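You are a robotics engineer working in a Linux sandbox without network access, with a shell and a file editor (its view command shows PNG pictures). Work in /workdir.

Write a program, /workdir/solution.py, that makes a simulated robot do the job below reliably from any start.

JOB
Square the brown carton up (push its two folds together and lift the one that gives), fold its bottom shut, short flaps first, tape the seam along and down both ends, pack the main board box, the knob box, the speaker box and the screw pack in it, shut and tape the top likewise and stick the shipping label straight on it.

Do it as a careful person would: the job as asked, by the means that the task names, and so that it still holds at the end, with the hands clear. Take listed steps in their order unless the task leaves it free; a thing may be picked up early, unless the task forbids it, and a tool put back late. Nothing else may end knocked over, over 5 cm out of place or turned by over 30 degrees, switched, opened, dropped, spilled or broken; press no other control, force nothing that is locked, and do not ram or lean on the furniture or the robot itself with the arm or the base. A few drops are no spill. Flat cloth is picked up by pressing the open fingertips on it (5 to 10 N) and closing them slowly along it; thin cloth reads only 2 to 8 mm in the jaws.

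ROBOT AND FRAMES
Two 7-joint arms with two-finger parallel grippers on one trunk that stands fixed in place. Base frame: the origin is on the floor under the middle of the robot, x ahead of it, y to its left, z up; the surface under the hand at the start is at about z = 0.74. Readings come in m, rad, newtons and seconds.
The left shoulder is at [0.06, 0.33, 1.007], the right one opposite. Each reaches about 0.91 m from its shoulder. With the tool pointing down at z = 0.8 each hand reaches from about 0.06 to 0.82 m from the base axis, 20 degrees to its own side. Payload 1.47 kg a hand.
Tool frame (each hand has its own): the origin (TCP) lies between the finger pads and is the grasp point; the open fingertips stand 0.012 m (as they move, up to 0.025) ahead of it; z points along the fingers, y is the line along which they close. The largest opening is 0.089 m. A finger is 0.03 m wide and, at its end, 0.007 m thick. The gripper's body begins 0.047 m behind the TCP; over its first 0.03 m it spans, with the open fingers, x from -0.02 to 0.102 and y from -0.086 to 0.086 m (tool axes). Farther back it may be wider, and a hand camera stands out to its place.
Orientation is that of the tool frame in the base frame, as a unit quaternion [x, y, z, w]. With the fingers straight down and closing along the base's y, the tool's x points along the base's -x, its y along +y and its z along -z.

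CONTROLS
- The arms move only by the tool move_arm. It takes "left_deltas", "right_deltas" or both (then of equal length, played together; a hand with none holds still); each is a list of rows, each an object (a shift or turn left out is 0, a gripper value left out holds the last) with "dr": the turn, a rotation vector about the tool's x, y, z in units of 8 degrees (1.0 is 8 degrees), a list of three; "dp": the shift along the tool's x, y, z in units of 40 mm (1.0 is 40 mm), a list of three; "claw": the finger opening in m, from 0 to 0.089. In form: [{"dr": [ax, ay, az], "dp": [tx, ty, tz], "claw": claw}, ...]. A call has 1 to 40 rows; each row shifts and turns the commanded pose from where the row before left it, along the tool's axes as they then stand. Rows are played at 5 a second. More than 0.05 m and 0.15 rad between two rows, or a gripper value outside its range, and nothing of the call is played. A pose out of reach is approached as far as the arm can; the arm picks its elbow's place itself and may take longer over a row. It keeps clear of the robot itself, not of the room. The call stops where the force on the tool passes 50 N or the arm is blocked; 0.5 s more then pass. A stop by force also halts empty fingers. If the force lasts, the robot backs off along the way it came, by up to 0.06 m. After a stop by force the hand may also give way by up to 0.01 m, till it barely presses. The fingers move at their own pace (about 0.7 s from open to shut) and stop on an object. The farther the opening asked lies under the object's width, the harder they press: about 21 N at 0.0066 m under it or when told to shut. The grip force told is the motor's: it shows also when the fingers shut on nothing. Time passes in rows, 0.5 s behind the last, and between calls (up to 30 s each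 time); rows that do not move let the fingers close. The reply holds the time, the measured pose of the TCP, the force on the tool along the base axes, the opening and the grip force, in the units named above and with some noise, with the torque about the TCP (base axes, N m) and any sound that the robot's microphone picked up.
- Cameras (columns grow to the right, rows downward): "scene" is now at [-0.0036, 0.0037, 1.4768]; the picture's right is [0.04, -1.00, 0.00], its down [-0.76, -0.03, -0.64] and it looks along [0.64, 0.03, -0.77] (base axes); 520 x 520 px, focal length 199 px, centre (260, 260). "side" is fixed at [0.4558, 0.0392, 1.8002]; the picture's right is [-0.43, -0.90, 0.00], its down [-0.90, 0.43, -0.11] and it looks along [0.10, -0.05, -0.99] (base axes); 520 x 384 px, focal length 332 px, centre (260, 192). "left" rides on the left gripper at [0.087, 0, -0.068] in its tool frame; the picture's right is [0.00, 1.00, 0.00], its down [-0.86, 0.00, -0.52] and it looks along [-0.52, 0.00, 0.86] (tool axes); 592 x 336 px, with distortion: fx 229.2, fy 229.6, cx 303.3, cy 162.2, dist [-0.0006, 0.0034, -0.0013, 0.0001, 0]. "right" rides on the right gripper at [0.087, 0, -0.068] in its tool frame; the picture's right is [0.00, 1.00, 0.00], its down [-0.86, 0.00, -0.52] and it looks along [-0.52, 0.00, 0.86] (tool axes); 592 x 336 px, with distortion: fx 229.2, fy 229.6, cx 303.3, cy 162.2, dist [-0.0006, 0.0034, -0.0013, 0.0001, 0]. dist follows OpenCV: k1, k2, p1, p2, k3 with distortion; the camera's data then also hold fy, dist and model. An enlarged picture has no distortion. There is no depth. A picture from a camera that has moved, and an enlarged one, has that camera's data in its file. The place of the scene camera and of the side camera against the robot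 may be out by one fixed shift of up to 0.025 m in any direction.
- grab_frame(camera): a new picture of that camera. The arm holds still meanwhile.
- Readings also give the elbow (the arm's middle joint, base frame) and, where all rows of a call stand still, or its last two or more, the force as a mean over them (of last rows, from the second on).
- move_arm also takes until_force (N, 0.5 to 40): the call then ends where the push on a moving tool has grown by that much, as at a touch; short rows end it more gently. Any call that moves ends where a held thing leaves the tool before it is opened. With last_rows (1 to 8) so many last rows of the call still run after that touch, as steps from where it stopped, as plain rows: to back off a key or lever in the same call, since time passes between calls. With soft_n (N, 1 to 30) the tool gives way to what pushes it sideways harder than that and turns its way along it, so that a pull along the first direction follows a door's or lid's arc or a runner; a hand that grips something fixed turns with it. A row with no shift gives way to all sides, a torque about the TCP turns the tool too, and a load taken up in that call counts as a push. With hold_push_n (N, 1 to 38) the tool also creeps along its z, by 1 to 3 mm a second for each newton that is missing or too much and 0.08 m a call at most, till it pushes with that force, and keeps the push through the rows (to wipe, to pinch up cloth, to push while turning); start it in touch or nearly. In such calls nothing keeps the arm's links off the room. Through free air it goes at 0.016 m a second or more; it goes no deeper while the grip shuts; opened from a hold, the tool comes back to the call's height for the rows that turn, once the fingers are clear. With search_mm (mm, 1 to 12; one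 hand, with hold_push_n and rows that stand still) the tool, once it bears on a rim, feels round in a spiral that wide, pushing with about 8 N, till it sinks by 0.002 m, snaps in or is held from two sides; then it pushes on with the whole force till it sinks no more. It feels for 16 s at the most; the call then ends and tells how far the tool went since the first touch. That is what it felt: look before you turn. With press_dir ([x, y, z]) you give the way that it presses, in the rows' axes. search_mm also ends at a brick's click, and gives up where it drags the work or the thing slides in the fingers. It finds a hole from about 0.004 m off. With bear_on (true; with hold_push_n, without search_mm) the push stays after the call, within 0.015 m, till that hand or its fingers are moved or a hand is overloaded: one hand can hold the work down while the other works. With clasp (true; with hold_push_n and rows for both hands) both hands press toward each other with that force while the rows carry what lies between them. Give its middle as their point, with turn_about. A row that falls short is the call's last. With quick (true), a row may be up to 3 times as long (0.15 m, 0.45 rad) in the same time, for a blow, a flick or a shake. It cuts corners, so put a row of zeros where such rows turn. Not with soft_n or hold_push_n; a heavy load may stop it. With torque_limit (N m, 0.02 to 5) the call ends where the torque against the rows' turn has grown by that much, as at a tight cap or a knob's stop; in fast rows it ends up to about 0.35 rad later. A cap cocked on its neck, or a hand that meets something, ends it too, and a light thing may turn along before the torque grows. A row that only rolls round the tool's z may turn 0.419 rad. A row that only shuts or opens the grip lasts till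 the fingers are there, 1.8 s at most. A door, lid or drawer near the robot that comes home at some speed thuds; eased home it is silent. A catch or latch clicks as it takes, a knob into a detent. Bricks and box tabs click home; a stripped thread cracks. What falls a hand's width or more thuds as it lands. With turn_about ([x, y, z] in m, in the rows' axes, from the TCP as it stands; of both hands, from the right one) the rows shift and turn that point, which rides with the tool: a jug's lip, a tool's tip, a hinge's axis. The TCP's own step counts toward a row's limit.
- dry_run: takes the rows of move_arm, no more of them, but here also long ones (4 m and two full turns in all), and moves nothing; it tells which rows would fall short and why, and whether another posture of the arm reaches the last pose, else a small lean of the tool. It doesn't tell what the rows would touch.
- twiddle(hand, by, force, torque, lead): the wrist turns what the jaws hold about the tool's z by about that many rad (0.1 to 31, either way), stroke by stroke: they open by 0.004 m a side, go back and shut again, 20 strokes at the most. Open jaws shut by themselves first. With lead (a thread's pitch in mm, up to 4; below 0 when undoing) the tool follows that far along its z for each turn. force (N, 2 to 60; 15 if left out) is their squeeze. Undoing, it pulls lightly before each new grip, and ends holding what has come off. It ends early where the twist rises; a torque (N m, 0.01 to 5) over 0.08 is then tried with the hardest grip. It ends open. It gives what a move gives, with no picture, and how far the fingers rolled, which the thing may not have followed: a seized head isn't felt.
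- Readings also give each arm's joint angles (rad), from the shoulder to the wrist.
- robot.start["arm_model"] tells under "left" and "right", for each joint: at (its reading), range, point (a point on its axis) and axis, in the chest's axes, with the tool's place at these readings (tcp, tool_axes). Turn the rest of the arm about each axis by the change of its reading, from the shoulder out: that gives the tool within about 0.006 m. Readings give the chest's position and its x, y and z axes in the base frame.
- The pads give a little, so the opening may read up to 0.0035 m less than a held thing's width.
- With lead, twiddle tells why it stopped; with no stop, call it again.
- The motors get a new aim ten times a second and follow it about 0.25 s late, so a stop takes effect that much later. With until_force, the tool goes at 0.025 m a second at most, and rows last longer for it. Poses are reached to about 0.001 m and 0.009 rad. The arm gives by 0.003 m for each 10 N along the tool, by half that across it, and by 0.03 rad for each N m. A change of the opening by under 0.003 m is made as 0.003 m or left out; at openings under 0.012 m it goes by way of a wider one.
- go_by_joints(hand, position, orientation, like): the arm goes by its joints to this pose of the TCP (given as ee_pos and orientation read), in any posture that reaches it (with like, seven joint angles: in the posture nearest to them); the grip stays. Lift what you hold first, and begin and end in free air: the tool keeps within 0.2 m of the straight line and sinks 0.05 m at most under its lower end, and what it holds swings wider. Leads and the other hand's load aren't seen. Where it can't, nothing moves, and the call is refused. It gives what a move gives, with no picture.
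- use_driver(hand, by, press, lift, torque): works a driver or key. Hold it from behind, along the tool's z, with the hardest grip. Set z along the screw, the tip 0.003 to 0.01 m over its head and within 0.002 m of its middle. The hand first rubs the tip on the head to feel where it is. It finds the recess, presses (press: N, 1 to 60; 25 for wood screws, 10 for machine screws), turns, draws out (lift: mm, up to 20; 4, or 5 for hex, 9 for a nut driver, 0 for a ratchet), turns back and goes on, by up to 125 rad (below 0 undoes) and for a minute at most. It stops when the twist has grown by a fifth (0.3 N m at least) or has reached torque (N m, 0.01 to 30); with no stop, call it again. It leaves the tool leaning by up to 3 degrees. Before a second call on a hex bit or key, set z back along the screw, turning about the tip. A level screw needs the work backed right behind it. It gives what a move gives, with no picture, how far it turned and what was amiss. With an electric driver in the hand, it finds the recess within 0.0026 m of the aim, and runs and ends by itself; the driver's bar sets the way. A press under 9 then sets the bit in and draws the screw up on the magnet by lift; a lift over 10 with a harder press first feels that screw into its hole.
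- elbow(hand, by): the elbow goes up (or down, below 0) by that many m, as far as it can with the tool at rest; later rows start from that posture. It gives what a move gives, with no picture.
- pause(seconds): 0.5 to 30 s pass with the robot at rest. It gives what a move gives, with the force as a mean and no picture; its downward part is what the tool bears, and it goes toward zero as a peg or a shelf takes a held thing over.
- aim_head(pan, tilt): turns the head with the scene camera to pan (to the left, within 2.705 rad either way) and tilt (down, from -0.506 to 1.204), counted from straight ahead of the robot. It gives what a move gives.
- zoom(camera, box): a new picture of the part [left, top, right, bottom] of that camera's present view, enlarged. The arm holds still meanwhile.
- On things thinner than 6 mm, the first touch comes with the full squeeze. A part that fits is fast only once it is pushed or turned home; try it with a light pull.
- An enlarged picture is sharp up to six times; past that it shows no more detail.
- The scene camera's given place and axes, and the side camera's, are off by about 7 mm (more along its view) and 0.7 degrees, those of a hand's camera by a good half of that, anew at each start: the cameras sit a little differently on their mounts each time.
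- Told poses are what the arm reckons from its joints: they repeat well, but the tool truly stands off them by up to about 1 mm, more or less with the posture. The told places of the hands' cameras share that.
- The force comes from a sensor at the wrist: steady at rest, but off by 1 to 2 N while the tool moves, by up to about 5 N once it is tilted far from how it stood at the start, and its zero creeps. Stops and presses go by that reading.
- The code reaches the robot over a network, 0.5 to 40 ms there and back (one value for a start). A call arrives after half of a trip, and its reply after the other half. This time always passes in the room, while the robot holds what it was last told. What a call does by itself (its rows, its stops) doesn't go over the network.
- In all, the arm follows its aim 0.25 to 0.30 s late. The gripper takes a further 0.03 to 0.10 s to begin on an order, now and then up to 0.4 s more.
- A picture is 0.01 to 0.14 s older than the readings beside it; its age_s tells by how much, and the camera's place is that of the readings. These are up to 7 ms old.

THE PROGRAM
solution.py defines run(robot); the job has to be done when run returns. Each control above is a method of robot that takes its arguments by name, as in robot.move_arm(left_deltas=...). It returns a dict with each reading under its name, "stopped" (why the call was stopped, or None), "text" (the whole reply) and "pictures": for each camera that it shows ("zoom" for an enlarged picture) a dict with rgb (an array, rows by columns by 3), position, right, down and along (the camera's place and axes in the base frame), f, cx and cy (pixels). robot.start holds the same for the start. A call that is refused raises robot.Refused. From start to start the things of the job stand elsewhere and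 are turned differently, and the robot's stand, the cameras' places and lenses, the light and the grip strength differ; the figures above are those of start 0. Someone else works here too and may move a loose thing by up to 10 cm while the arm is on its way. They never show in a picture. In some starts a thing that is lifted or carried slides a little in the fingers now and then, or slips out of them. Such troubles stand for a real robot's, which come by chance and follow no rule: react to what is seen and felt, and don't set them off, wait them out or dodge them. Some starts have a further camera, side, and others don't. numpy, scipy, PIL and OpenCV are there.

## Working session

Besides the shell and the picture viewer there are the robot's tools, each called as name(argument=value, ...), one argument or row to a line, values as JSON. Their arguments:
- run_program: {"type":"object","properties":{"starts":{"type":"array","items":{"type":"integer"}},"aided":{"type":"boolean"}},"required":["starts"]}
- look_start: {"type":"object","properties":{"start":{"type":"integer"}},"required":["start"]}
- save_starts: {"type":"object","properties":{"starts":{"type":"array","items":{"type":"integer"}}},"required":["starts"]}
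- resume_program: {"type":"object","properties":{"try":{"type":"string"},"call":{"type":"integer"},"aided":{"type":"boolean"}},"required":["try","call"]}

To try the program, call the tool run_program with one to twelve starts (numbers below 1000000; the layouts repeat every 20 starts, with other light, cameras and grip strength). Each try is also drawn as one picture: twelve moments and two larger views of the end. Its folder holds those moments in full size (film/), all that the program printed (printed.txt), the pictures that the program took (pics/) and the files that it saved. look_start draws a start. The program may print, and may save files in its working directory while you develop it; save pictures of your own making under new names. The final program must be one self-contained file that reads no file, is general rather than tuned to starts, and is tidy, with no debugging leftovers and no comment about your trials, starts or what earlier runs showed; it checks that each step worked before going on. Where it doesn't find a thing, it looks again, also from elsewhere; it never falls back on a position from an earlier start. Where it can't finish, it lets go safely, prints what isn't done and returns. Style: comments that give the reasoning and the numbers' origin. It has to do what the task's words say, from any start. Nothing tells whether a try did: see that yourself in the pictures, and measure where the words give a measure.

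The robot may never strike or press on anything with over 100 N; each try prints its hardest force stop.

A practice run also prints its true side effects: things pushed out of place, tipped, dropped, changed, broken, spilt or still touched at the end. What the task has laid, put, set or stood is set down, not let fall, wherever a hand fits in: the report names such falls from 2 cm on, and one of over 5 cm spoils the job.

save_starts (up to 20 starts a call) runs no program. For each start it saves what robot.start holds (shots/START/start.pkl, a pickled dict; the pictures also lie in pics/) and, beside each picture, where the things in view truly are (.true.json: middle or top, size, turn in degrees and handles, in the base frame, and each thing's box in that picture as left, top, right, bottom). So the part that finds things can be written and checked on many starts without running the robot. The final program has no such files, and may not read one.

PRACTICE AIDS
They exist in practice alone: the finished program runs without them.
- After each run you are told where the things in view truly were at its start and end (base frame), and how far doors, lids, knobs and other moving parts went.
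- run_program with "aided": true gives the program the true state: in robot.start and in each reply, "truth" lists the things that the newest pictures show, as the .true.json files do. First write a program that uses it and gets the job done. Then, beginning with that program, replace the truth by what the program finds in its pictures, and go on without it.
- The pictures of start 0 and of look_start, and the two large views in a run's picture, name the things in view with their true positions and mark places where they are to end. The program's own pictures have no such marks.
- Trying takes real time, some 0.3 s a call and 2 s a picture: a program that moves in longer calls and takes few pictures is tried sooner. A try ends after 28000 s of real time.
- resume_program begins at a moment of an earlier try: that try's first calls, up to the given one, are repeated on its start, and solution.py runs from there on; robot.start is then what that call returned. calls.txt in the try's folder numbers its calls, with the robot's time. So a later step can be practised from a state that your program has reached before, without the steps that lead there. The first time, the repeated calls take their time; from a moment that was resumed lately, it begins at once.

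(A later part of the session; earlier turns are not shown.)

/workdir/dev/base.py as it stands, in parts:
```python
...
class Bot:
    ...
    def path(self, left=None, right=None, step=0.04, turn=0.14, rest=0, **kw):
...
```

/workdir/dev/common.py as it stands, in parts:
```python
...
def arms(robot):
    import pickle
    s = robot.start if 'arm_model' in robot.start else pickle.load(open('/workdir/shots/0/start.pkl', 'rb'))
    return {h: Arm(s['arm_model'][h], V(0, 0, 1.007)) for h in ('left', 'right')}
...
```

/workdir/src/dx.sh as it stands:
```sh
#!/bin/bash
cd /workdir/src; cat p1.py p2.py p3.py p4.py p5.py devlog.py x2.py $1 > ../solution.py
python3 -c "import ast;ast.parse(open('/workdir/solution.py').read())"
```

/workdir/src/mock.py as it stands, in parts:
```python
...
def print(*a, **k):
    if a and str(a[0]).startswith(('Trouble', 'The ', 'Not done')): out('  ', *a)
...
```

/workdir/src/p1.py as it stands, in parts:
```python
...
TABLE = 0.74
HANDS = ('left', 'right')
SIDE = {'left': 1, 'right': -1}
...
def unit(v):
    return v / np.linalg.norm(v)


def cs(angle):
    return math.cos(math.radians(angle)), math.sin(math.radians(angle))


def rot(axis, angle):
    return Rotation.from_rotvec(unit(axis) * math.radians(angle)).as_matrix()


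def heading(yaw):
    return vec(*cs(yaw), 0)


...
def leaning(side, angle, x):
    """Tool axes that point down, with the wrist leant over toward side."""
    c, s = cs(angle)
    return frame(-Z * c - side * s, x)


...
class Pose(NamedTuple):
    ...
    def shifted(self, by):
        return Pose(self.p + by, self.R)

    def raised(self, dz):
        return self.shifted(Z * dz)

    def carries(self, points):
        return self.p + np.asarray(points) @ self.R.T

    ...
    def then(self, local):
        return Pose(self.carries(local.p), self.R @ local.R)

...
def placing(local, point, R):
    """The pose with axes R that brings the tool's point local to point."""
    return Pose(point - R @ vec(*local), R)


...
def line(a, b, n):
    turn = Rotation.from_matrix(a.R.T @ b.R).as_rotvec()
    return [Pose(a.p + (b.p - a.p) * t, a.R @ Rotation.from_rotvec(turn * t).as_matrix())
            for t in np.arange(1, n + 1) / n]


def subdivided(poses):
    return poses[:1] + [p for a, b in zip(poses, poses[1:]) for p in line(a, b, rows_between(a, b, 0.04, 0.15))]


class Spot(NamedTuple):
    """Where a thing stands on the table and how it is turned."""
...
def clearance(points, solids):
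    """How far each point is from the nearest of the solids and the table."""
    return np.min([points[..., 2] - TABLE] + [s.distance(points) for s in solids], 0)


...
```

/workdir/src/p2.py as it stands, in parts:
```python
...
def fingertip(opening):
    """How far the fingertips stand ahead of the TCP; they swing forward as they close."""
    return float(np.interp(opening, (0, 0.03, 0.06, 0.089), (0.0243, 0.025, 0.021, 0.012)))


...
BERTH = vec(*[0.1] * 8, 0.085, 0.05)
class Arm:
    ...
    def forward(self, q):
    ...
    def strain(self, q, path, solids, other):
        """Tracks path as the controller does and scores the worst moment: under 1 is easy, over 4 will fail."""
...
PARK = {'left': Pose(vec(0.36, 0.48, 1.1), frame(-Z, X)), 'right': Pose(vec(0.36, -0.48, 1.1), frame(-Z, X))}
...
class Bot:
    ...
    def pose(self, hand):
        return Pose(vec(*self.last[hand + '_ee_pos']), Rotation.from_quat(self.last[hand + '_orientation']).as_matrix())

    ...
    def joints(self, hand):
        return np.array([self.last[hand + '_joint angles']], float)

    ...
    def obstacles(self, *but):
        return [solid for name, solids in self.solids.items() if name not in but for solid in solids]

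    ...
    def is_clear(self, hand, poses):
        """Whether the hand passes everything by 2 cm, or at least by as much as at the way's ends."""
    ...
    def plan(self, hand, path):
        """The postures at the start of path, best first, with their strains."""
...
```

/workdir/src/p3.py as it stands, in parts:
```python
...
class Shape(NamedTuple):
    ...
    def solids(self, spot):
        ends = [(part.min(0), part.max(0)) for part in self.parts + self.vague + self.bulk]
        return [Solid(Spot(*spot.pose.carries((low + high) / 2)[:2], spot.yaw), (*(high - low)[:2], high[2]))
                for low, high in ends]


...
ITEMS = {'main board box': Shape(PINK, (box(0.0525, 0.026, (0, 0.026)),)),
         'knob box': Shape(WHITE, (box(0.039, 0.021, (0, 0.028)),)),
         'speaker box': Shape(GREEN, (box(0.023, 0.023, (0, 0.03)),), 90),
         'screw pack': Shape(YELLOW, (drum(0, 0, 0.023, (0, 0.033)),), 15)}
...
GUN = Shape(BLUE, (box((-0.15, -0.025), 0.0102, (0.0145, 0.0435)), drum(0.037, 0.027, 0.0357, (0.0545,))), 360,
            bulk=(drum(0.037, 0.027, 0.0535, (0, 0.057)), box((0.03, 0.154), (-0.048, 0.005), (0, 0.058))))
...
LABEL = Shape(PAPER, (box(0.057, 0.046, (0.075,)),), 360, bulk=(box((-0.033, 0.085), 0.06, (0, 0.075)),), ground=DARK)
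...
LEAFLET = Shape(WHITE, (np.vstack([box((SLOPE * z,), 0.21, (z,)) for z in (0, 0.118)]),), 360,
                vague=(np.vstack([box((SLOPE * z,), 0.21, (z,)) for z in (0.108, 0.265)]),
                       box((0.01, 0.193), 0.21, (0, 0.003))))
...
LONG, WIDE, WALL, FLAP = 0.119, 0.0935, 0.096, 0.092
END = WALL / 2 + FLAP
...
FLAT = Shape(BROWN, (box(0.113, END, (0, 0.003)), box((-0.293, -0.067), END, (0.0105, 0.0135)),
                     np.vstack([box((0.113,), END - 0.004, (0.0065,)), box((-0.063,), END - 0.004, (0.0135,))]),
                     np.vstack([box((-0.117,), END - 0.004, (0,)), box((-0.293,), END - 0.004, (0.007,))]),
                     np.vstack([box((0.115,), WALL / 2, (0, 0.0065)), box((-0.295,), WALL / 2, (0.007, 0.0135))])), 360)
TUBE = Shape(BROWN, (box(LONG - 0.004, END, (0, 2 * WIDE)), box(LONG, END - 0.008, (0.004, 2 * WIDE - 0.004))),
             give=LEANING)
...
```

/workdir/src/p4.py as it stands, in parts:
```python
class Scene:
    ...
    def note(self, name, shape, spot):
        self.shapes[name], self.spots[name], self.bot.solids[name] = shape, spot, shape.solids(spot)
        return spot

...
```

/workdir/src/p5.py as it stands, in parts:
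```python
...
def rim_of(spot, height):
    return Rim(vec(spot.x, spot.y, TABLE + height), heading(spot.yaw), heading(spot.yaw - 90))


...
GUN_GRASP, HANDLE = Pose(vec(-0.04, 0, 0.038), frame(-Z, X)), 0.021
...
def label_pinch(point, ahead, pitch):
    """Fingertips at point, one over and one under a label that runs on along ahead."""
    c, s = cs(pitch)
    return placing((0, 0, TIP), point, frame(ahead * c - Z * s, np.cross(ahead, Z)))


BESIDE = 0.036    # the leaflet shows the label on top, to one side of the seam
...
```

View /tmp/m.png

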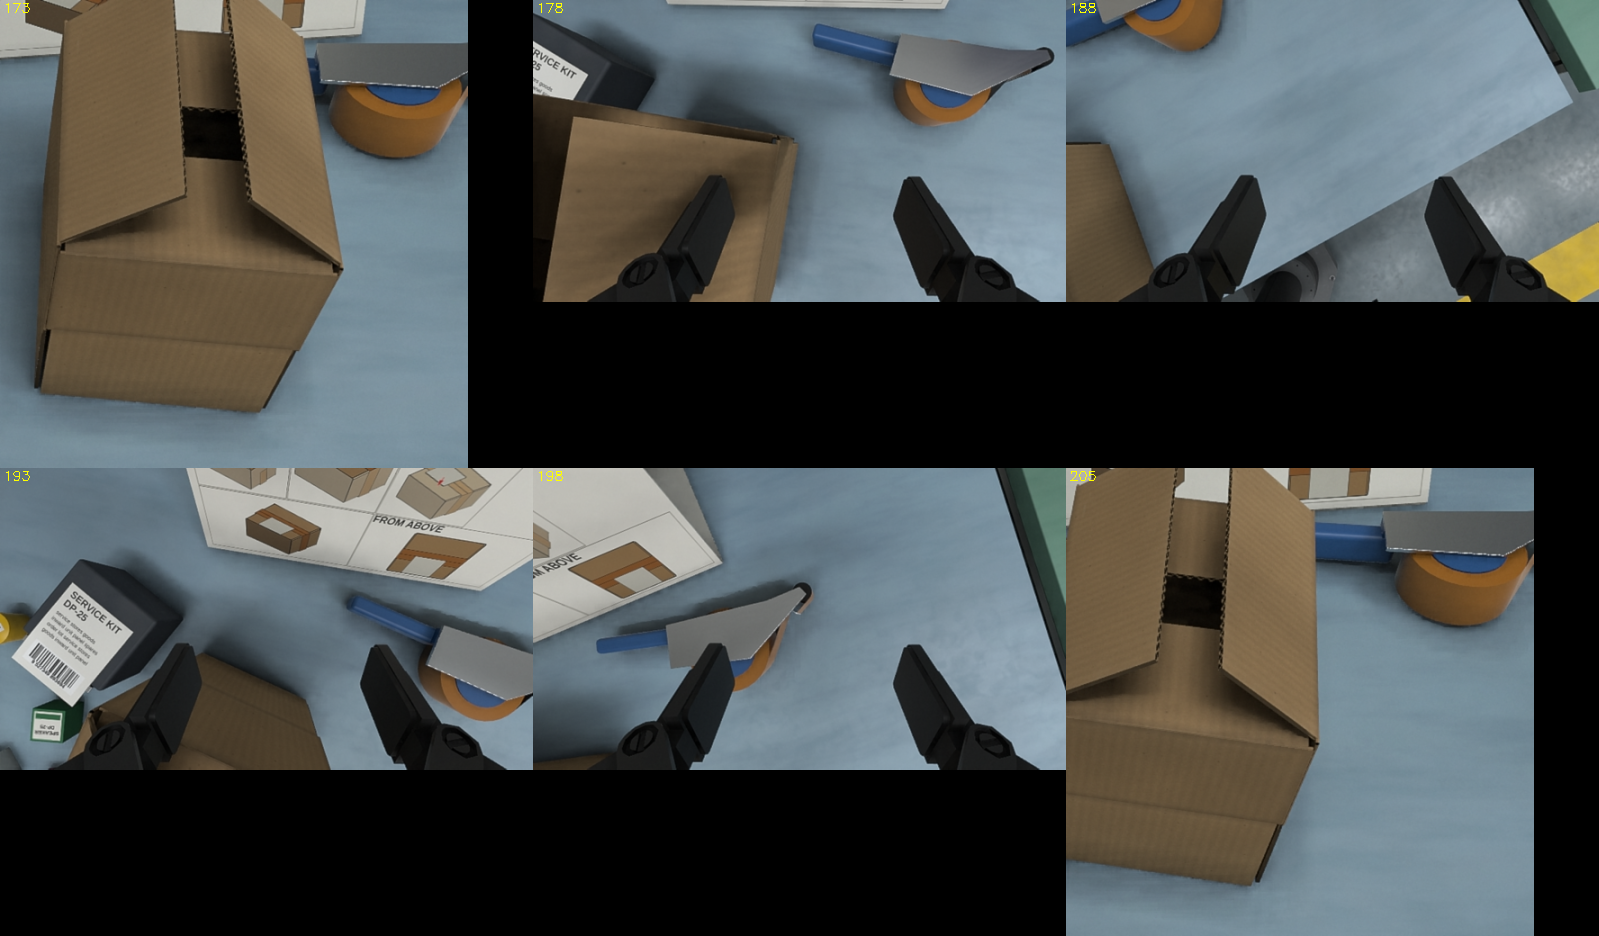

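```bash
cd /workdir
cat > src/rp.sh <<'E'
#!/bin/bash
# rp.sh RUN A B : replies from call A to B
awk -v a=$2 -v b=$3 '$2 ~ /^t=/ {p=($1>=a && $1<=b)} p' /workdir/runs/$1/replies.txt | sed -E 's/ aim \[[^]]*\]//; s/ torqu=\[[^]]*\]//; s/ conta=\[[^]]*\] mean/ mean/' | cut -c1-${4:-200}
E
chmod +x src/rp.sh; src/rp.sh 048_start3 506 530; grep -v REFUSED runs/048_start3/log.txt | sed -n '/^#21/,$p' | cut -c1-200 | head -20; echo; src/rp.sh 048_start0 218 244;  grep -v REFUSED runs/048_start0/log.txt | sed -n '/^#10/,/^#11/p' | cut -c1-160
```

```text
507 t=1011.8 run/peel_label/overlook/reach/transit {'hand': 'left'} 
    left ee_po=[0.5788, 0.1933, 0.9371] conta=[-0.2, -0.7, -0.4] gripp=0.0 joint=[1.826, -0.382, -1.576, 2.309, -0.934, 0.407, 0.684] g=21.6
508 t=1013.5 run/peel_label/overlook/grip {} 
    left ee_po=[0.5787, 0.1932, 0.937] mean =[-0.2, -0.98, -0.39] gripp=0.0888 joint=[1.826, -0.382, -1.576, 2.309, -0.934, 0.407, 0.684] g=0.0
509 t=1014.5 peel_label/look/look/view_of/view {'seconds': 0.5} 
    left ee_po=[0.5787, 0.1932, 0.937] mean =[-0.22, -1.0, -0.39] gripp=0.0888 joint=[1.826, -0.382, -1.576, 2.309, -0.934, 0.407, 0.684] g=0.1
    right ee_po=[0.3599, -0.48, 1.1002] mean =[0.15, -0.24, -0.44] gripp=0.0303 joint=[0.319, -0.593, -0.55, 2.1, -0.295, 1.562, -0.15] g=0.0
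511 t=1019.9 <module>/run/peel_label/reach/transit {'hand': 'left'} 
    left ee_po=[0.5001, 0.2341, 0.9301] conta=[-0.3, -0.7, -0.4] gripp=0.0888 joint=[0.651, -0.309, -0.503, 2.672, 2.731, 0.389, 1.719] g=0.0
512 t=1021.9 <module>/run/peel_label/move {} 
    left ee_po=[0.5241, 0.224, 0.8367] mean =[-0.38, -0.88, -0.2] gripp=0.0248 joint=[0.665, 0.108, -0.511, 2.648, 2.773, 0.77, 1.782] g=0.2
514 t=1024.2 <module>/run/peel_label/move {} 
    left ee_po=[0.5532, 0.2105, 0.8217] mean =[-0.47, -1.17, -0.35] gripp=0.0248 joint=[0.663, 0.248, -0.478, 2.541, 2.805, 0.798, 1.827] g=0.0
515 t=1025.8 <module>/run/peel_label/grip {} 
    left ee_po=[0.5534, 0.2105, 0.8275] mean =[-4.29, -0.11, 6.48] gripp=0.0037 joint=[0.663, 0.234, -0.482, 2.546, 2.805, 0.806, 1.82] g=25.5
516 t=1030.3 <module>/run/peel_label/move {} 
    left ee_po=[0.4518, 0.2551, 0.8448] conta=[-0.7, -0.7, -0.1] gripp=0.0004 joint=[0.574, -0.168, -0.548, 2.892, 2.69, 0.737, 1.665] g=23.6
517 t=1032.5 <module>/run/peel_label/move {} 
    left ee_po=[0.4517, 0.2553, 0.975] conta=[-0.7, -0.9, -0.3] gripp=0.0004 joint=[0.585, -0.637, -0.449, 2.751, 2.693, 0.133, 1.696] g=23.4
530 t=1036.2 approach/reach/transit/move {} 
    left ee_po=[0.4518, 0.2552, 1.0748] conta=[-0.6, -0.8, -0.1] gripp=0.0004 joint=[0.682, -0.754, -0.403, 2.525, 2.684, -0.209, 1.758] g=23.4
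#21 peel the label off: call 505 t=1007 cpu=85
  look 506 label scene [  0.617   0.185 -23.562] 1.00 err 2.5 -0.3 -0.6 
   joints 507 left [ 1.8 -0.4 -1.6  2.3 -1.   0.4  0.7] t=1012
  look 510 label left [  0.616   0.184 -23.39 ] 0.98 err 0.7 -0.9 -0.4 
   joints 511 left [ 0.7 -0.3 -0.5  2.7  2.7  0.4  1.7] t=1020
    held 516 label [-7.1  0.6 42.6] tilt 38 0 yaw 0
    held 517 label [-7.4  1.3 42.4] tilt 40 0 yaw 0
    held 518 label [-7.4  1.3 42.4] tilt 40 0 yaw 0
  NOT STANDING 518 label
#22 lay the label on: call 518 t=1032 cpu=87
    held 519 label [-7.4  1.3 42.4] tilt 39 0 yaw 0
  look 519 carton scene [  0.498  -0.171 179.172] 0.95 err -4.0 -0.7 -0.8 ([0.502, -0.262, 0.79], 180.0, 90) bbf=90.0 btf=90.3 bw=91.2 ftf=90.2 rtf=90.0 rw=88.8
    held 530 label [-8.4  1.  41.6] tilt 40 0 yaw 0
TROUBLE call 587 the left hand finds no clear way run/lay_label/approach/reach
    held 588 label [-7.8  0.1 42.9] tilt 39 0 yaw 0
    held 614 label [-8.1  0.9 41.8] tilt 40 0 yaw 0
The left hand could not get clear: the left hand finds no clear way
    held 690 label [-6.8  0.3 43. ] tilt 39 0 yaw 0
    held 691 label [-6.8  0.3 43. ] tilt 39 0 yaw 0
    held 717 label [-8.2  0.2 42.4] tilt 40 0 yaw 0

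219 t=441.6 run/<lambda>/put_gun/gun_has_slid/view {'seconds': 0.5} 
    left ee_po=[0.36, 0.4798, 1.0997] mean =[0.23, -0.36, 0.11] gripp=0.0 joint=[-0.14, -0.494, -0.239, 2.11, -0.112, 1.515, -0.344] g=16.6
    right ee_po=[0.6344, -0.3302, 1.2141] mean =[0.4, 0.49, -4.28] gripp=0.0221 joint=[-0.412, 0.581, -0.077, 1.192, 1.511, 2.035, 1.192] g=21.3
242 t=447.5 <lambda>/put_gun/set_down/reach/transit {'hand': 'right'} 
    right ee_po=[0.6446, -0.5375, 0.8781] conta=[0.3, 0.5, -4.2] gripp=0.0221 joint=[-0.646, 0.625, 0.407, 1.48, -0.265, 1.087, -0.735] g=21.2
243 t=449.1 <lambda>/put_gun/set_down/move {} 
    right ee_po=[0.6443, -0.5369, 0.802] conta=[0.4, 0.0, -4.3] gripp=0.0221 joint=[-0.627, 0.724, 0.367, 1.543, -0.298, 0.93, -0.712] g=20.8
244 t=451.3 put_gun/set_down/touch {'until_force': 4} stopped in row 9 (right hand): the force on the tool changed by as much as was asked; the commanded pose now lies on the row's line, as far along 
    right ee_po=[0.6443, -0.5376, 0.7791] conta=[0.3, 0.1, -3.7] gripp=0.0221 joint=[-0.621, 0.764, 0.354, 1.546, -0.307, 0.888, -0.71] g=21.0
#10 turn the carton over: call 248 t=457 cpu=55
  look 249 carton scene [  0.53   -0.171 179.682] 0.94 err -1.9 1.9 -0.3 ([0.531, -0.265, 0.879], 0.0, 90) bbf=90.2 fbf=90.2 ftf=1.9 lbf=90.0 ltf=0.2 lw=89.8
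squeeze -0.005 7.5166396799405595
  look 266 carton scene [  0.529  -0.17  179.489] 0.84 err -1.2 1.3 0.5 ([0.529, -0.263, 0.79], 179.0, 90) bbf=90.0 btf=0.0 bw=90.2 fbf=90.1 ftf=0.9 ltf=0.2 lw=
taped [0.74 0.74]
#11 pack the main board box: call 267 t=499 cpu=59
```

```bash
cd /workdir; src/rp.sh 048_start15 100 124 230; grep -v REFUSED runs/048_start15/log.txt | sed -n '/^#2/,$p' | cut -c1-250 | head -22
```

```text
102 t=184.3 approach/reach/transit/move {} 
    left ee_po=[0.3395, 0.0033, 1.0843] conta=[-1.4, 0.7, 0.1] gripp=0.0 joint=[0.71, -0.541, -0.113, 2.482, 0.942, 0.859, 0.065] g=20.1
103 t=188.3 approach/reach/transit/move {} 
    left ee_po=[0.36, 0.4793, 1.1001] conta=[0.0, -0.3, 0.2] gripp=0.0 joint=[0.243, -0.567, -0.501, 2.101, -0.257, 1.55, -0.185] g=19.6
104 t=194.5 tip_up/carry/approach/reach/transit {'hand': 'left'} 
    left ee_po=[0.3384, -0.0149, 1.055] conta=[-2.1, 2.7, -0.3] gripp=0.0 joint=[-1.26, 0.731, 2.496, 2.803, 1.012, -0.572, 0.941] g=19.4
105 t=196.7 carry/approach/reach/move {} 
    left ee_po=[0.3366, -0.0148, 0.9546] conta=[-2.0, 2.6, -0.4] gripp=0.0 joint=[-1.433, 0.112, 2.161, 2.967, -0.283, -0.89, 2.128] g=19.2
106 t=201.1 tip_up/carry/approach/reach/transit {'hand': 'right'} 
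    right ee_po=[0.3333, -0.3942, 0.955] conta=[-0.5, -0.3, 0.1] gripp=0.0 joint=[-1.567, -0.422, 0.499, 2.717, 1.051, 1.723, -0.405] g=19.2
108 t=202.4 run/tip_up/carry/move {} 
    left ee_po=[0.3367, -0.0192, 0.9444] mean =[-2.1, 2.75, -0.33] gripp=0.0599 joint=[-1.407, -0.01, 2.122, 2.944, -0.34, -0.962, 2.231] g=0.0
    right ee_po=[0.3324, -0.3891, 0.9446] mean =[-0.21, -0.4, 0.21] gripp=0.0605 joint=[-1.557, -0.41, 0.51, 2.738, 1.054, 1.693, -0.419] g=0.1
109 t=204.7 run/tip_up/carry/move {} 
    left ee_po=[0.3362, -0.0447, 0.8351] mean =[-1.96, 2.6, -0.27] gripp=0.0599 joint=[-1.597, -0.777, 2.431, 2.737, -0.215, -1.431, 2.609] g=0.0
    right ee_po=[0.3323, -0.3632, 0.8349] mean =[-0.22, -0.29, -0.17] gripp=0.0605 joint=[-1.501, -0.023, 0.602, 2.824, 1.138, 1.278, -0.667] g=0.0
110 t=206.9 run/tip_up/carry/move {} 
    left ee_po=[0.3356, -0.0567, 0.8344] mean =[-2.08, 2.58, -0.27] gripp=0.0599 joint=[-1.578, -0.77, 2.442, 2.714, -0.192, -1.395, 2.613] g=0.0
    right ee_po=[0.3325, -0.3523, 0.8348] mean =[-0.37, -0.22, 0.32] gripp=0.0605 joint=[-1.48, -0.051, 0.614, 2.852, 1.176, 1.281, -0.674] g=0.1
111 t=208.2 run/tip_up/carry/move {} 
    left ee_po=[0.3356, -0.0585, 0.8347] mean =[-1.96, 2.72, -0.21] gripp=0.0599 joint=[-1.576, -0.77, 2.443, 2.71, -0.188, -1.389, 2.613] g=0.1
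    right ee_po=[0.3325, -0.3506, 0.8351] mean =[-0.25, -0.6, -0.1] gripp=0.0605 joint=[-1.477, -0.056, 0.616, 2.857, 1.183, 1.281, -0.674] g=0.1
112 t=209.6 run/tip_up/carry/move {} 
    left ee_po=[0.3356, -0.0603, 0.8344] mean =[-1.73, 4.02, -0.42] gripp=0.0605 joint=[-1.573, -0.768, 2.443, 2.707, -0.185, -1.384, 2.615] g=0.1
    right ee_po=[0.3324, -0.3487, 0.8349] mean =[-0.61, -1.7, 0.02] gripp=0.0605 joint=[-1.473, -0.059, 0.618, 2.861, 1.189, 1.281, -0.674] g=0.2
113 t=210.9 run/tip_up/carry/move {} 
    left ee_po=[0.3359, -0.0602, 0.8344] mean =[-2.08, 7.34, 0.14] gripp=0.0605 joint=[-1.571, -0.766, 2.443, 2.707, -0.183, -1.381, 2.615] g=0.1
    right ee_po=[0.3328, -0.3484, 0.8353] mean =[-0.46, -5.22, -0.37] gripp=0.0605 joint=[-1.47, -0.068, 0.618, 2.864, 1.196, 1.283, -0.674] g=0.5
114 t=212.3 run/tip_up/carry/move {} 
    left ee_po=[0.3365, -0.0605, 0.8345] mean =[-2.13, 9.97, 0.53] gripp=0.0605 joint=[-1.571, -0.766, 2.443, 2.705, -0.18, -1.377, 2.615] g=0.8
    right ee_po=[0.3332, -0.3486, 0.8359] mean =[-0.41, -7.55, -0.62] gripp=0.0605 joint=[-1.468, -0.073, 0.618, 2.866, 1.199, 1.283, -0.672] g=0.7
115 t=214.2 run/tip_up/carry/move {} 
    left ee_po=[0.3365, -0.0609, 0.8341] mean =[-2.08, 13.55, 0.26] gripp=0.0608 joint=[-1.569, -0.766, 2.443, 2.705, -0.18, -1.375, 2.615] g=1.4
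    right ee_po=[0.3331, -0.3481, 0.8354] mean =[-0.33, -11.02, -0.17] gripp=0.0613 joint=[-1.466, -0.066, 0.614, 2.868, 1.203, 1.281, -0.679] g=1.1
116 t=215.9 run/tip_up/carry/move {} 
    left ee_po=[0.337, -0.0606, 0.8733] conta=[-2.2, 13.2, -1.2] gripp=0.0608 joint=[-1.503, -0.576, 2.34, 2.766, -0.251, -1.253, 2.564] g=1.8
    right ee_po=[0.3327, -0.3476, 0.8757] conta=[-0.5, -10.7, -0.6] gripp=0.0613 joint=[-1.508, -0.304, 0.632, 2.883, 1.196, 1.48, -0.571] g=1.6
117 t=218.5 run/tip_up/carry/move {} 
    left ee_po=[0.3715, -0.042, 0.9207] conta=[-1.8, 14.5, -1.1] gripp=0.0613 joint=[-2.171, -0.136, 2.639, 2.609, -1.066, -0.744, 3.063] g=2.7
    right ee_po=[0.371, -0.3287, 0.9266] conta=[-0.2, -13.1, -0.5] gripp=0.0613 joint=[-1.419, -0.497, 0.75, 2.683, 1.127, 1.583, 0.106] g=2.9
118 t=219.9 <module>/run/let_go/grip {} 
    left ee_po=[0.3718, -0.0435, 0.922] mean =[-1.84, 12.83, -0.38] gripp=0.0708 joint=[-2.166, -0.131, 2.639, 2.608, -1.061, -0.735, 3.063] g=2.1
119 t=220.8 run/let_go/leave/move {} 
    left ee_po=[0.364, -0.0317, 0.9352] conta=[-1.7, 1.6, -0.1] gripp=0.0692 joint=[-2.567, -0.045, 3.016, 2.646, -1.122, -0.693, 3.074] g=0.0
120 t=222.2 <module>/run/let_go/grip {} 
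    right ee_po=[0.3706, -0.3229, 0.9253] mean =[-0.38, -0.59, 0.42] gripp=0.068 joint=[-1.412, -0.497, 0.759, 2.686, 1.134, 1.583, 0.113] g=0.0
121 t=222.9 run/let_go/leave/move {} 
    right ee_po=[0.3625, -0.3466, 0.9429] conta=[-0.4, -0.6, 0.3] gripp=0.068 joint=[-1.445, -0.489, 0.691, 2.641, 1.052, 1.639, 0.115] g=0.1
122 t=224.3 _run_code/<module>/run/let_go {} 
    right ee_po=[0.3623, -0.3459, 1.0403] conta=[-0.4, -1.0, 0.1] gripp=0.068 joint=[-1.435, -0.635, 0.548, 2.482, 1.018, 1.902, 0.288] g=0.1
123 t=226.7 run/let_go/park/reach/transit {'hand': 'right'} 
    right ee_po=[0.3604, -0.48, 1.0997] conta=[-0.4, -0.1, 0.0] gripp=0.068 joint=[-0.141, -0.49, -0.239, 2.108, -0.11, 1.515, -0.344] g=0.0
124 t=228.0 <module>/run/let_go/grip {} 
    left ee_po=[0.3641, -0.0314, 0.9351] mean =[-1.67, 1.91, 0.02] gripp=0.0773 joint=[-2.562, -0.044, 3.012, 2.653, -1.105, -0.695, 3.053] g=0.0
#2 square the carton up: call 75 t=117 cpu=37
  look 76 carton scene [ 0.338 -0.067 89.351] 0.99 err 2.5 -1.2 -0.6 ([0.336, -0.066, 0.742], -90.0, 0) bbf=0.0 btf=0.0 bw=178.0
  look 77 main board box scene [ 0.448  0.278 90.299] 1.00 err 7.7 0.3 -0.7 
  look 78 knob box scene [ 0.311  0.236 25.316] 1.00 err 5.2 0.7 -0.7 
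  look 80 speaker box scene [  0.517   0.259 -45.753] 0.93 err 8.2 -0.0 -0.8 
  look 80 speaker box scene [  0.517   0.259 -45.753] 0.93 err 8.2 -0.0 -0.8 
  look 82 screw pack scene [  0.449   0.155 -18.936] 1.00 err 7.7 -0.3 -3.9 
  look 82 screw pack scene [  0.449   0.155 -18.936] 1.00 err 7.7 -0.3 -3.9 
  look 83 gun scene [ 0.463 -0.547  3.777] 0.97 err -4.2 -2.9 -0.2 
   joints 84 left [ 1.1 -0.2 -0.4  2.6  0.1  0.6  0.6] t=128
   joints 85 right [ 1.  -1.1 -1.1  2.8 -1.   1.4  0.7] t=131
sunk left 0.0003863951378927807
sunk right -0.0011854352989907353
bite 22.845081357883327 24.003199816484198
  look 97 carton scene [ 0.337 -0.211 89.229] 0.97 err 1.0 -1.7 -0.8 ([0.336, -0.209, 0.742], -90.0, 0) bw=86.5 fbf=0.0 ftf=0.0 lbf=0.0 ltf=0.0 lw=93.5 rbf=0.0 rtf=0.0 rw=93.5
lean 3.8686774101246395
  look 100 carton scene [ 0.337 -0.21  89.217] 0.98 err 0.8 -1.5 -0.8 ([0.336, -0.209, 0.742], -90.0, 0) bbf=0.0 btf=0.0 bw=86.5 lbf=0.0 ltf=0.0 lw=93.5 rbf=0.0 rtf=0.0 rw=93.5
#3 stand it on its head: call 100 t=181 cpu=44
  look 101 carton scene [ 0.337 -0.211 89.231] 0.99 err 0.9 -1.7 -0.8 ([0.336, -0.209, 0.742], -90.0, 0) bbf=0.0 btf=0.0 bw=86.5 lbf=0.0 ltf=0.0 lw=93.5 rbf=0.0 rtf=0.0 rw=93.5
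   joints 104 left [-1.3  0.7  2.5  2.8  1.  -0.5  1. ] t=194
   joints 106 right [-1.6 -0.4  0.5  2.7  1.1  1.7 -0.4] t=201
squeeze -0.007 10.838957613565256
```

```bash
cd /workdir/src; cat > jl.py <<'E'
# jl.py: load a pickled job offline:  from jl import *; job = load('048_start0', 9)
import sys, types, pickle, builtins
_g = globals()
for _f in 'p1 p2 p3 p4 p5 p6'.split(): exec(compile(open('/workdir/src/%s.py' % _f).read(), _f + '.py', 'exec'), _g)
np.set_printoptions(precision=3, suppress=True, linewidth=200)
sys.modules['sol'] = sys.modules[__name__]
class Rob:
    class Refused(Exception): pass
def load(run, step):
    known = dict(robot=Rob(), FLAT=FLAT, TUBE=TUBE, GUN=GUN, LABEL=LABEL, LEAFLET=LEAFLET, **ITEMS)
    u = pickle.Unpickler(open('/workdir/runs/%s/job%02d.pkl' % (run, step), 'rb')); u.persistent_load = lambda k: known[k]
    return u.load()[0]
E
cat > /tmp/a.py <<'E'
import sys; sys.path.insert(0,'/workdir/src')
from jl import *
def report(job, hand, path):
    bot=job.bot; arm=bot.arms[hand]; now=bot.joints(hand)
    starts, strains = bot.plan(hand, path)
    print('now', now, 'n', len(starts))
    other = HANDS[hand == 'left']; theirs = bot.arms[other].links(bot.joints(other))[0]
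    straight = subdivided([bot.pose(hand), path[0]])
    print('straight strain', arm.strain(now, straight[1:] + subdivided(path), bot.obstacles(), theirs), bot.is_clear(hand, straight))
    for q, st in list(zip(starts, strains))[:25]:
        if st > strains[0]+.6: continue
        swing = now + (q - now) * np.linspace(0, 1, 25)[:, None]
        p, R = arm.forward(swing)[:2]
        d = unit(p[-1]-p[0]); off = (p-p[0]) - np.outer((p-p[0])@d, d)
        ang = [np.degrees(np.linalg.norm(Rotation.from_matrix(r.T @ l.R).as_rotvec())) for r, l in zip(R[1:], line(Pose(p[0],R[0]), Pose(p[-1],R[-1]), 24))]
        links = arm.links(swing)
        print(q.round(2), '%.2f' % st, 'dev %.3f sink %.3f ang %.0f' % (np.linalg.norm(off,axis=1).max(), min(p[0,2],p[-1,2])-p[:,2].min(), max(ang)), bot.is_clear(hand, list(map(Pose,p,R))), (clearance(links[:, :-2], bot.obstacles()) > 0.75 * BERTH).all())
job = load('048_start0', 9)
at = (job.gun_rest or job.gun_home).pose.then(GUN_GRASP)
report(job, 'right', [at.raised(.1), at])
job = load('048_start3', 22)
rim = rim_of(job.scene.spots['carton'], job.height)
arc = [label_pinch(rim.at(-0.057 + 0.103 * cs(angle)[0], BESIDE, 0.0025 + 0.103 * cs(angle)[1]), -rim.m, pitch) for angle, pitch in ((36, 20), (28, 20), (20, 26), (13, 33), (8, 40))]
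away = [arc[-1].shifted(rim.m * 0.036 + Z * 0.01), arc[-1].shifted(rim.m * 0.05 + rim.h * 0.15 + Z * 0.1)]
report(job, 'left', [arc[0].raised(0.04), *arc, *away])
report(job, 'left', [PARK['left']])
E
OMP_NUM_THREADS=1 python3 /tmp/a.py | awk 'NR<=12 || (NR>=22 && NR<=38) || (NR>=55 && NR<=62) || /^now|^straight/'
```

```text
now [[-0.412  0.579 -0.077  1.194  1.511  2.035  1.192]] n 161
straight strain [29.388] True
[-0.54  0.61  0.26  1.48 -0.17  1.08 -0.79] 0.17 dev 0.062 sink 0.000 ang 30 True True
[-0.54  0.61  0.26  1.48 -0.17  1.08 -0.79] 0.17 dev 0.062 sink 0.000 ang 30 True True
[-0.55  0.61  0.27  1.48 -0.18  1.08 -0.79] 0.17 dev 0.062 sink 0.000 ang 30 True True
[-0.55  0.61  0.28  1.48 -0.18  1.08 -0.79] 0.17 dev 0.062 sink 0.000 ang 30 True True
[-0.56  0.61  0.29  1.48 -0.18  1.08 -0.78] 0.17 dev 0.062 sink 0.000 ang 30 True True
[-0.57  0.61  0.31  1.48 -0.2   1.08 -0.78] 0.17 dev 0.062 sink 0.000 ang 30 True True
[-0.49  0.6   0.2   1.48 -0.13  1.08 -0.82] 0.17 dev 0.062 sink 0.000 ang 30 True True
[-0.49  0.6   0.19  1.48 -0.12  1.08 -0.82] 0.17 dev 0.062 sink 0.000 ang 30 True True
[-0.48  0.6   0.18  1.48 -0.11  1.07 -0.82] 0.17 dev 0.062 sink 0.000 ang 31 True True
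[-0.6   0.62  0.34  1.48 -0.22  1.09 -0.76] 0.17 dev 0.063 sink 0.000 ang 30 True True
[-0.65  0.63  0.41  1.47 -0.27  1.09 -0.74] 0.17 dev 0.063 sink 0.000 ang 29 True True
[-0.41  0.59  0.09  1.48 -0.06  1.07 -0.86] 0.17 dev 0.063 sink 0.000 ang 31 True True
[-0.67  0.63  0.44  1.47 -0.29  1.1  -0.72] 0.18 dev 0.064 sink 0.000 ang 29 True True
[-0.68  0.64  0.45  1.47 -0.3   1.1  -0.72] 0.18 dev 0.064 sink 0.000 ang 29 True True
[-0.68  0.64  0.46  1.47 -0.3   1.1  -0.72] 0.18 dev 0.064 sink 0.000 ang 29 True True
[-0.69  0.64  0.46  1.47 -0.3   1.1  -0.71] 0.18 dev 0.064 sink 0.000 ang 29 True True
now [[ 0.585 -0.637 -0.449  2.751  2.693  0.133  1.696]] n 169
straight strain [27.945] True
[ 0.46  0.44  0.8   2.04 -1.78  1.28  0.69] 0.34 dev 0.136 sink 0.093 ang 180 False True
[ 0.48  0.43  0.77  2.04 -1.77  1.27  0.69] 0.34 dev 0.133 sink 0.090 ang 179 False True
[ 0.42  0.45  0.85  2.04 -1.79  1.3   0.69] 0.34 dev 0.142 sink 0.097 ang 180 False True
[ 0.42  0.46  0.85  2.04 -1.8   1.31  0.69] 0.34 dev 0.143 sink 0.098 ang 180 False True
[ 0.53  0.41  0.72  2.04 -1.76  1.25  0.7 ] 0.34 dev 0.126 sink 0.085 ang 178 False True
[ 0.54  0.41  0.7   2.04 -1.75  1.24  0.7 ] 0.34 dev 0.124 sink 0.083 ang 178 False True
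[ 0.6   0.39  0.63  2.04 -1.73  1.21  0.7 ] 0.35 dev 0.116 sink 0.078 ang 177 True True
[ 0.62  0.38  0.61  2.03 -1.73  1.21  0.7 ] 0.35 dev 0.114 sink 0.077 ang 177 True True
[ 0.66  0.37  0.56  2.03 -1.72  1.19  0.71] 0.35 dev 0.110 sink 0.073 ang 176 True True
now [[ 0.585 -0.637 -0.449  2.751  2.693  0.133  1.696]] n 164
straight strain [4.816] True
[-0.14 -0.49 -0.24  2.11 -0.11  1.51 -0.34] 0.02 dev 0.188 sink 0.000 ang 180 True True
[-0.11 -0.5  -0.26  2.11 -0.12  1.52 -0.33] 0.02 dev 0.188 sink 0.000 ang 180 True True
[-0.1  -0.5  -0.27  2.11 -0.13  1.52 -0.33] 0.02 dev 0.189 sink 0.000 ang 180 True True
[-0.09 -0.5  -0.27  2.11 -0.13  1.52 -0.33] 0.02 dev 0.189 sink 0.000 ang 180 True True
[-0.07 -0.5  -0.29  2.11 -0.14  1.52 -0.32] 0.02 dev 0.189 sink 0.000 ang 180 True True
[-0.07 -0.5  -0.29  2.11 -0.14  1.52 -0.32] 0.02 dev 0.189 sink 0.000 ang 180 True True
```

```bash
cd /workdir; grep -v REFUSED runs/048_start17/log.txt | sed -n '/^#11/,/^#12/p' | cut -c1-200; a=$(grep "^#11" runs/048_start17/log.txt | sed -E 's/.*call ([0-9]+).*/\1/'); b=$(grep "^#12" runs/048_start17/log.txt | sed -E 's/.*call ([0-9]+).*/\1/'); src/rp.sh 048_start17 $((b-20)) $((b-3)) 150 | sed 's/ joint=.*//' | grep -v "^    right"
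```

```text
#11 pack the main board box: call 250 t=490 cpu=53
   joints 252 right [-0.1 -0.5 -0.2  2.1 -0.1  1.5 -0.3] t=497
  look 253 carton scene [  0.5   -0.17 178.22] 0.86 err -3.3 0.1 -0.8 ([0.501, -0.262, 0.79], 179.0, 90) ftf=0.9 rtf=0.0 rw=89.0
  look 262 carton scene [ 0.471 -0.138 89.763] 0.99 err 0.2 2.3 -0.2 ([0.379, -0.14, 0.79], 90.0, 90) btf=-0.1 fbf=90.0 ftf=0.4 lbf=89.8 ltf=-0.0 lw=88.9 rbf=89.8 rtf=0.0 rw=88.9
  look 264 main board box scene [0.502 0.261 0.207] 1.00 err 2.9 1.5 0.2 
  look 269 main board box left [0.5   0.26  0.132] 1.00 err 1.1 -0.1 0.1 
    held 273 main board box [-0.9  0.1 12.4] tilt 0 0 yaw -0
    held 274 main board box [-1.1  0.2 13.5] tilt 0 0 yaw -0
    held 275 main board box [-0.8 -0.  12.4] tilt 0 0 yaw -0
    held 276 main board box [-0.8 -0.  12.4] tilt 0 0 yaw -0
    held 277 main board box [-0.5 -0.6 12.7] tilt 0 0 yaw 0
    held 278 main board box [-0.8 -0.1 12.8] tilt 0 0 yaw 0
    held 279 main board box [-1.   0.4 12.2] tilt 0 0 yaw -0
    held 280 main board box [-0.8 -0.3 12.2] tilt 0 0 yaw -0
   joints 288 left [-0.6  0.4  1.6  2.  -0.7  0.6  0.5] t=568
contains main board box 62.92 54.599999999999994
#12 pack the knob box: call 291 t=570 cpu=59
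271 t=532.5 pack/take/touch {'until_force': 6} 
    left ee_po=[0.5001, 0.2606, 0.7674] conta=[0.2, -0.2, -0.8] gripp=0.066
272 t=533.8 <lambda>/pack/take/grip {} 
    left ee_po=[0.5001, 0.2604, 0.7676] mean =[0.15, -0.11, -0.81] gripp=0.0521
273 t=536.0 <lambda>/pack/take/move {} 
    left ee_po=[0.4999, 0.2598, 0.8676] conta=[0.2, -0.3, -1.3] gripp=0.0521
274 t=537.3 run/<lambda>/pack/move {} 
    left ee_po=[0.5021, 0.2618, 0.9715] conta=[0.1, -0.1, -1.5] gripp=0.0521
275 t=540.8 approach/reach/transit/move {} 
    left ee_po=[0.461, -0.1891, 0.9746] conta=[0.1, -0.3, -1.4] gripp=0.0521
277 t=542.2 set_down/reach/transit/move {} 
    left ee_po=[0.4634, -0.1885, 0.9713] conta=[-0.1, -0.2, -1.6] gripp=0.0521
278 t=543.1 <lambda>/pack/set_down/move {} 
    left ee_po=[0.4629, -0.1882, 0.9622] conta=[0.2, -0.2, -1.6] gripp=0.0521
279 t=551.6 pack/set_down/touch {'until_force': 4} 
    left ee_po=[0.4634, -0.188, 0.8028] conta=[0.0, -0.3, -1.4] gripp=0.0521
280 t=553.9 pack/set_down/touch {'until_force': 4} stopped in row 9 (left hand): the force on the tool changed by as much as was asked; the commanded 
    left ee_po=[0.4637, -0.1882, 0.7748] conta=[0.0, -0.2, -0.8] gripp=0.0521
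281 t=555.3 <lambda>/pack/set_down/grip {} 
    left ee_po=[0.4632, -0.1878, 0.7749] mean =[-0.09, -0.05, -1.13] gripp=0.0619
282 t=556.4 pack/set_down/leave/move {} 
    left ee_po=[0.4637, -0.1879, 0.8073] conta=[-0.1, -0.1, -0.9] gripp=0.0619
283 t=557.9 <lambda>/pack/push_aside/grip {} 
    left ee_po=[0.4636, -0.1879, 0.8073] mean =[-0.22, -0.03, -1.08] gripp=0.0
284 t=559.3 <lambda>/pack/push_aside/move {} 
    left ee_po=[0.5023, -0.1838, 0.8085] conta=[-0.2, -0.1, -1.0] gripp=0.0
285 t=561.2 pack/push_aside/touch {'until_force': 4} stopped in row 7 (left hand): the force on the tool changed by as much as was asked; the commande
    left ee_po=[0.5023, -0.1842, 0.7899] conta=[-0.3, -0.1, 0.0] gripp=0.0
286 t=562.5 pack/push_aside/touch {'until_force': 7} stopped in row 4 (left hand): the force on the tool changed by as much as was asked; the commande
    left ee_po=[0.5039, -0.1838, 0.7889] conta=[0.0, -0.1, -0.6] gripp=0.0
287 t=564.4 <lambda>/pack/leave/move {} 
    left ee_po=[0.5015, -0.1844, 0.9707] conta=[-0.2, 0.1, -1.9] gripp=0.0
288 t=567.8 pack/contains/overlook/reach/transit {'hand': 'left'} 
    left ee_po=[0.4449, -0.109, 1.0172] conta=[-0.3, -0.2, 0.0] gripp=0.0
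```

```bash
cd /workdir/src; cat > /tmp/b.py <<'E'
import sys; sys.path.insert(0,'/workdir/src')
from jl import *
L = pickle.load(open('/workdir/src/layouts.pkl', 'rb'))
EDGE = [.43, .43, .38, .26, .42, .32, .38, .43, .32, .32, .32, .33, .32, .2, .43, .22, .31, .37, .37, .32]
job = load('048_start15', 3); bot = job.bot
for h in HANDS: bot.last[h + '_joint angles'] = [-0.141, -0.49, -0.239, 2.108, -0.11, 1.515, -0.344]
for n in [int(a) for a in sys.argv[1:]]:
    l = L[n]; e = EDGE[n]; sc = job.scene
    sc.note('gun', GUN, Spot(*l['gun'])); sc.note('label', LABEL, Spot(*l['shipping label'])); sc.note('leaflet', LEAFLET, Spot(e + 0.465, -0.25, 0))
    for k in ITEMS: bot.solids.pop(k, None)
    flat = Spot(*l['carton']); start = Spot(*rim_of(flat, 0).at(-0.143)[:2], flat.yaw); sc.note('carton', TUBE, start)
    across = Spot(max(0.47, e + 0.075), -0.135, 90); middle = start.pose.carries((0, 0, WIDE))
    out = []
    for roll in (50, 40, 30, 20, 10):
        def hold(hand, share, lift, out):
            m, (c, s) = heading(start.yaw + (across.yaw - start.yaw) * share), cs(90 * share)
            centre = middle + (across.pose.p - middle) * share
            centre[2] = TABLE + lift + WIDE * c + (END - 0.001) * s
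            R = rot(m, 90 * share - roll) @ leaning(SIDE[hand] * m, 50, SIDE[hand] * m)
            return placing((-0.015, 0, fingertip(0.06)), centre + SIDE[hand] * m * (LONG + out), R)
        shares = np.linspace(0, 1, 19)
        out.append([bot.plan(h, [hold(h, 0, 0.12, 0.045), hold(h, 0, 0, 0.02)] + [hold(h, t, 0.04, 0) for t in shares[::2]] + [hold(h, 1, 0, 0), hold(h, 1, 0.1, 0.04)])[1].min() for h in HANDS])
    print(n, np.round(start, 2), ' | '.join('%.1f %.1f' % tuple(o) for o in out), flush=True)
E
(OMP_NUM_THREADS=1 python3 /tmp/b.py 0 1 2 3 4 5 6 7 8 9 > /tmp/b1.txt & OMP_NUM_THREADS=1 python3 /tmp/b.py 10 11 12 13 14 15 16 17 18 19 > /tmp/b2.txt; wait); cat /tmp/b1.txt /tmp/b2.txt
```

```text
0 [  0.57  -0.28 100.  ] 0.4 0.1 | 0.3 0.1 | 0.3 0.2 | 0.2 0.2 | 0.3 0.3
1 [ 0.57 -0.26 90.  ] 0.3 0.1 | 0.2 0.1 | 0.2 0.2 | 0.2 0.2 | 0.3 0.3
2 [ 0.5 -0.3 99. ] 0.4 0.1 | 0.3 0.1 | 0.3 0.1 | 0.2 0.4 | 0.3 0.5
3 [ 0.52 -0.21 94.  ] 0.2 0.1 | 0.2 0.1 | 0.2 0.1 | 0.2 0.2 | 0.2 0.2
4 [ 0.62 -0.24 90.  ] 0.3 0.1 | 0.3 0.1 | 0.2 0.2 | 0.2 0.2 | 0.2 0.2
5 [ 0.52 -0.23 92.  ] 0.2 0.1 | 0.2 0.1 | 0.2 0.1 | 0.2 0.2 | 0.2 0.2
6 [ 0.57 -0.34 90.  ] 0.4 0.1 | 0.4 0.1 | 0.3 0.2 | 0.3 1.3 | 0.3 2.6
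7 [ 0.63 -0.28 94.  ] 0.3 0.2 | 0.3 0.2 | 0.3 0.2 | 0.3 0.3 | 0.3 0.4
8 [ 0.51 -0.24 83.  ] 0.2 0.1 | 0.2 0.1 | 0.2 0.1 | 0.2 0.2 | 0.2 0.2
9 [  0.5   -0.29 106.  ] 0.5 0.1 | 0.4 0.1 | 0.3 0.1 | 0.3 0.2 | 0.3 0.3
10 [ 0.45 -0.26 92.  ] 0.3 0.1 | 0.2 0.1 | 0.2 0.1 | 0.2 0.2 | 0.2 0.2
11 [ 0.49 -0.32 99.  ] 0.4 0.1 | 0.4 0.1 | 0.3 0.2 | 0.3 1.3 | 0.3 2.2
12 [  0.49  -0.33 103.  ] 0.5 0.1 | 0.4 0.1 | 0.4 0.2 | 0.3 1.3 | 0.3 2.4
13 [ 0.35 -0.23 87.  ] 0.5 0.2 | 0.3 0.1 | 0.1 0.1 | 0.2 0.2 | 0.2 0.2
14 [ 0.55 -0.36 96.  ] 0.5 0.2 | 0.4 0.2 | 0.4 0.2 | 0.4 1.4 | 0.3 2.7
15 [ 0.34 -0.21 90.  ] 1.2 0.5 | 0.9 0.2 | 0.2 0.1 | 0.2 0.2 | 0.2 0.2
16 [  0.59  -0.32 100.  ] 0.4 0.2 | 0.4 0.2 | 0.4 0.2 | 0.3 1.3 | 0.3 2.6
17 [ 0.57 -0.34 90.  ] 0.4 0.1 | 0.4 0.1 | 0.3 0.2 | 0.3 1.3 | 0.3 2.6
18 [ 0.57 -0.34 90.  ] 0.4 0.1 | 0.4 0.1 | 0.3 0.2 | 0.3 1.3 | 0.3 2.6
19 [  0.56  -0.13 113.  ] 0.3 0.1 | 0.2 0.1 | 0.2 0.1 | 0.2 0.2 | 0.3 0.2
```

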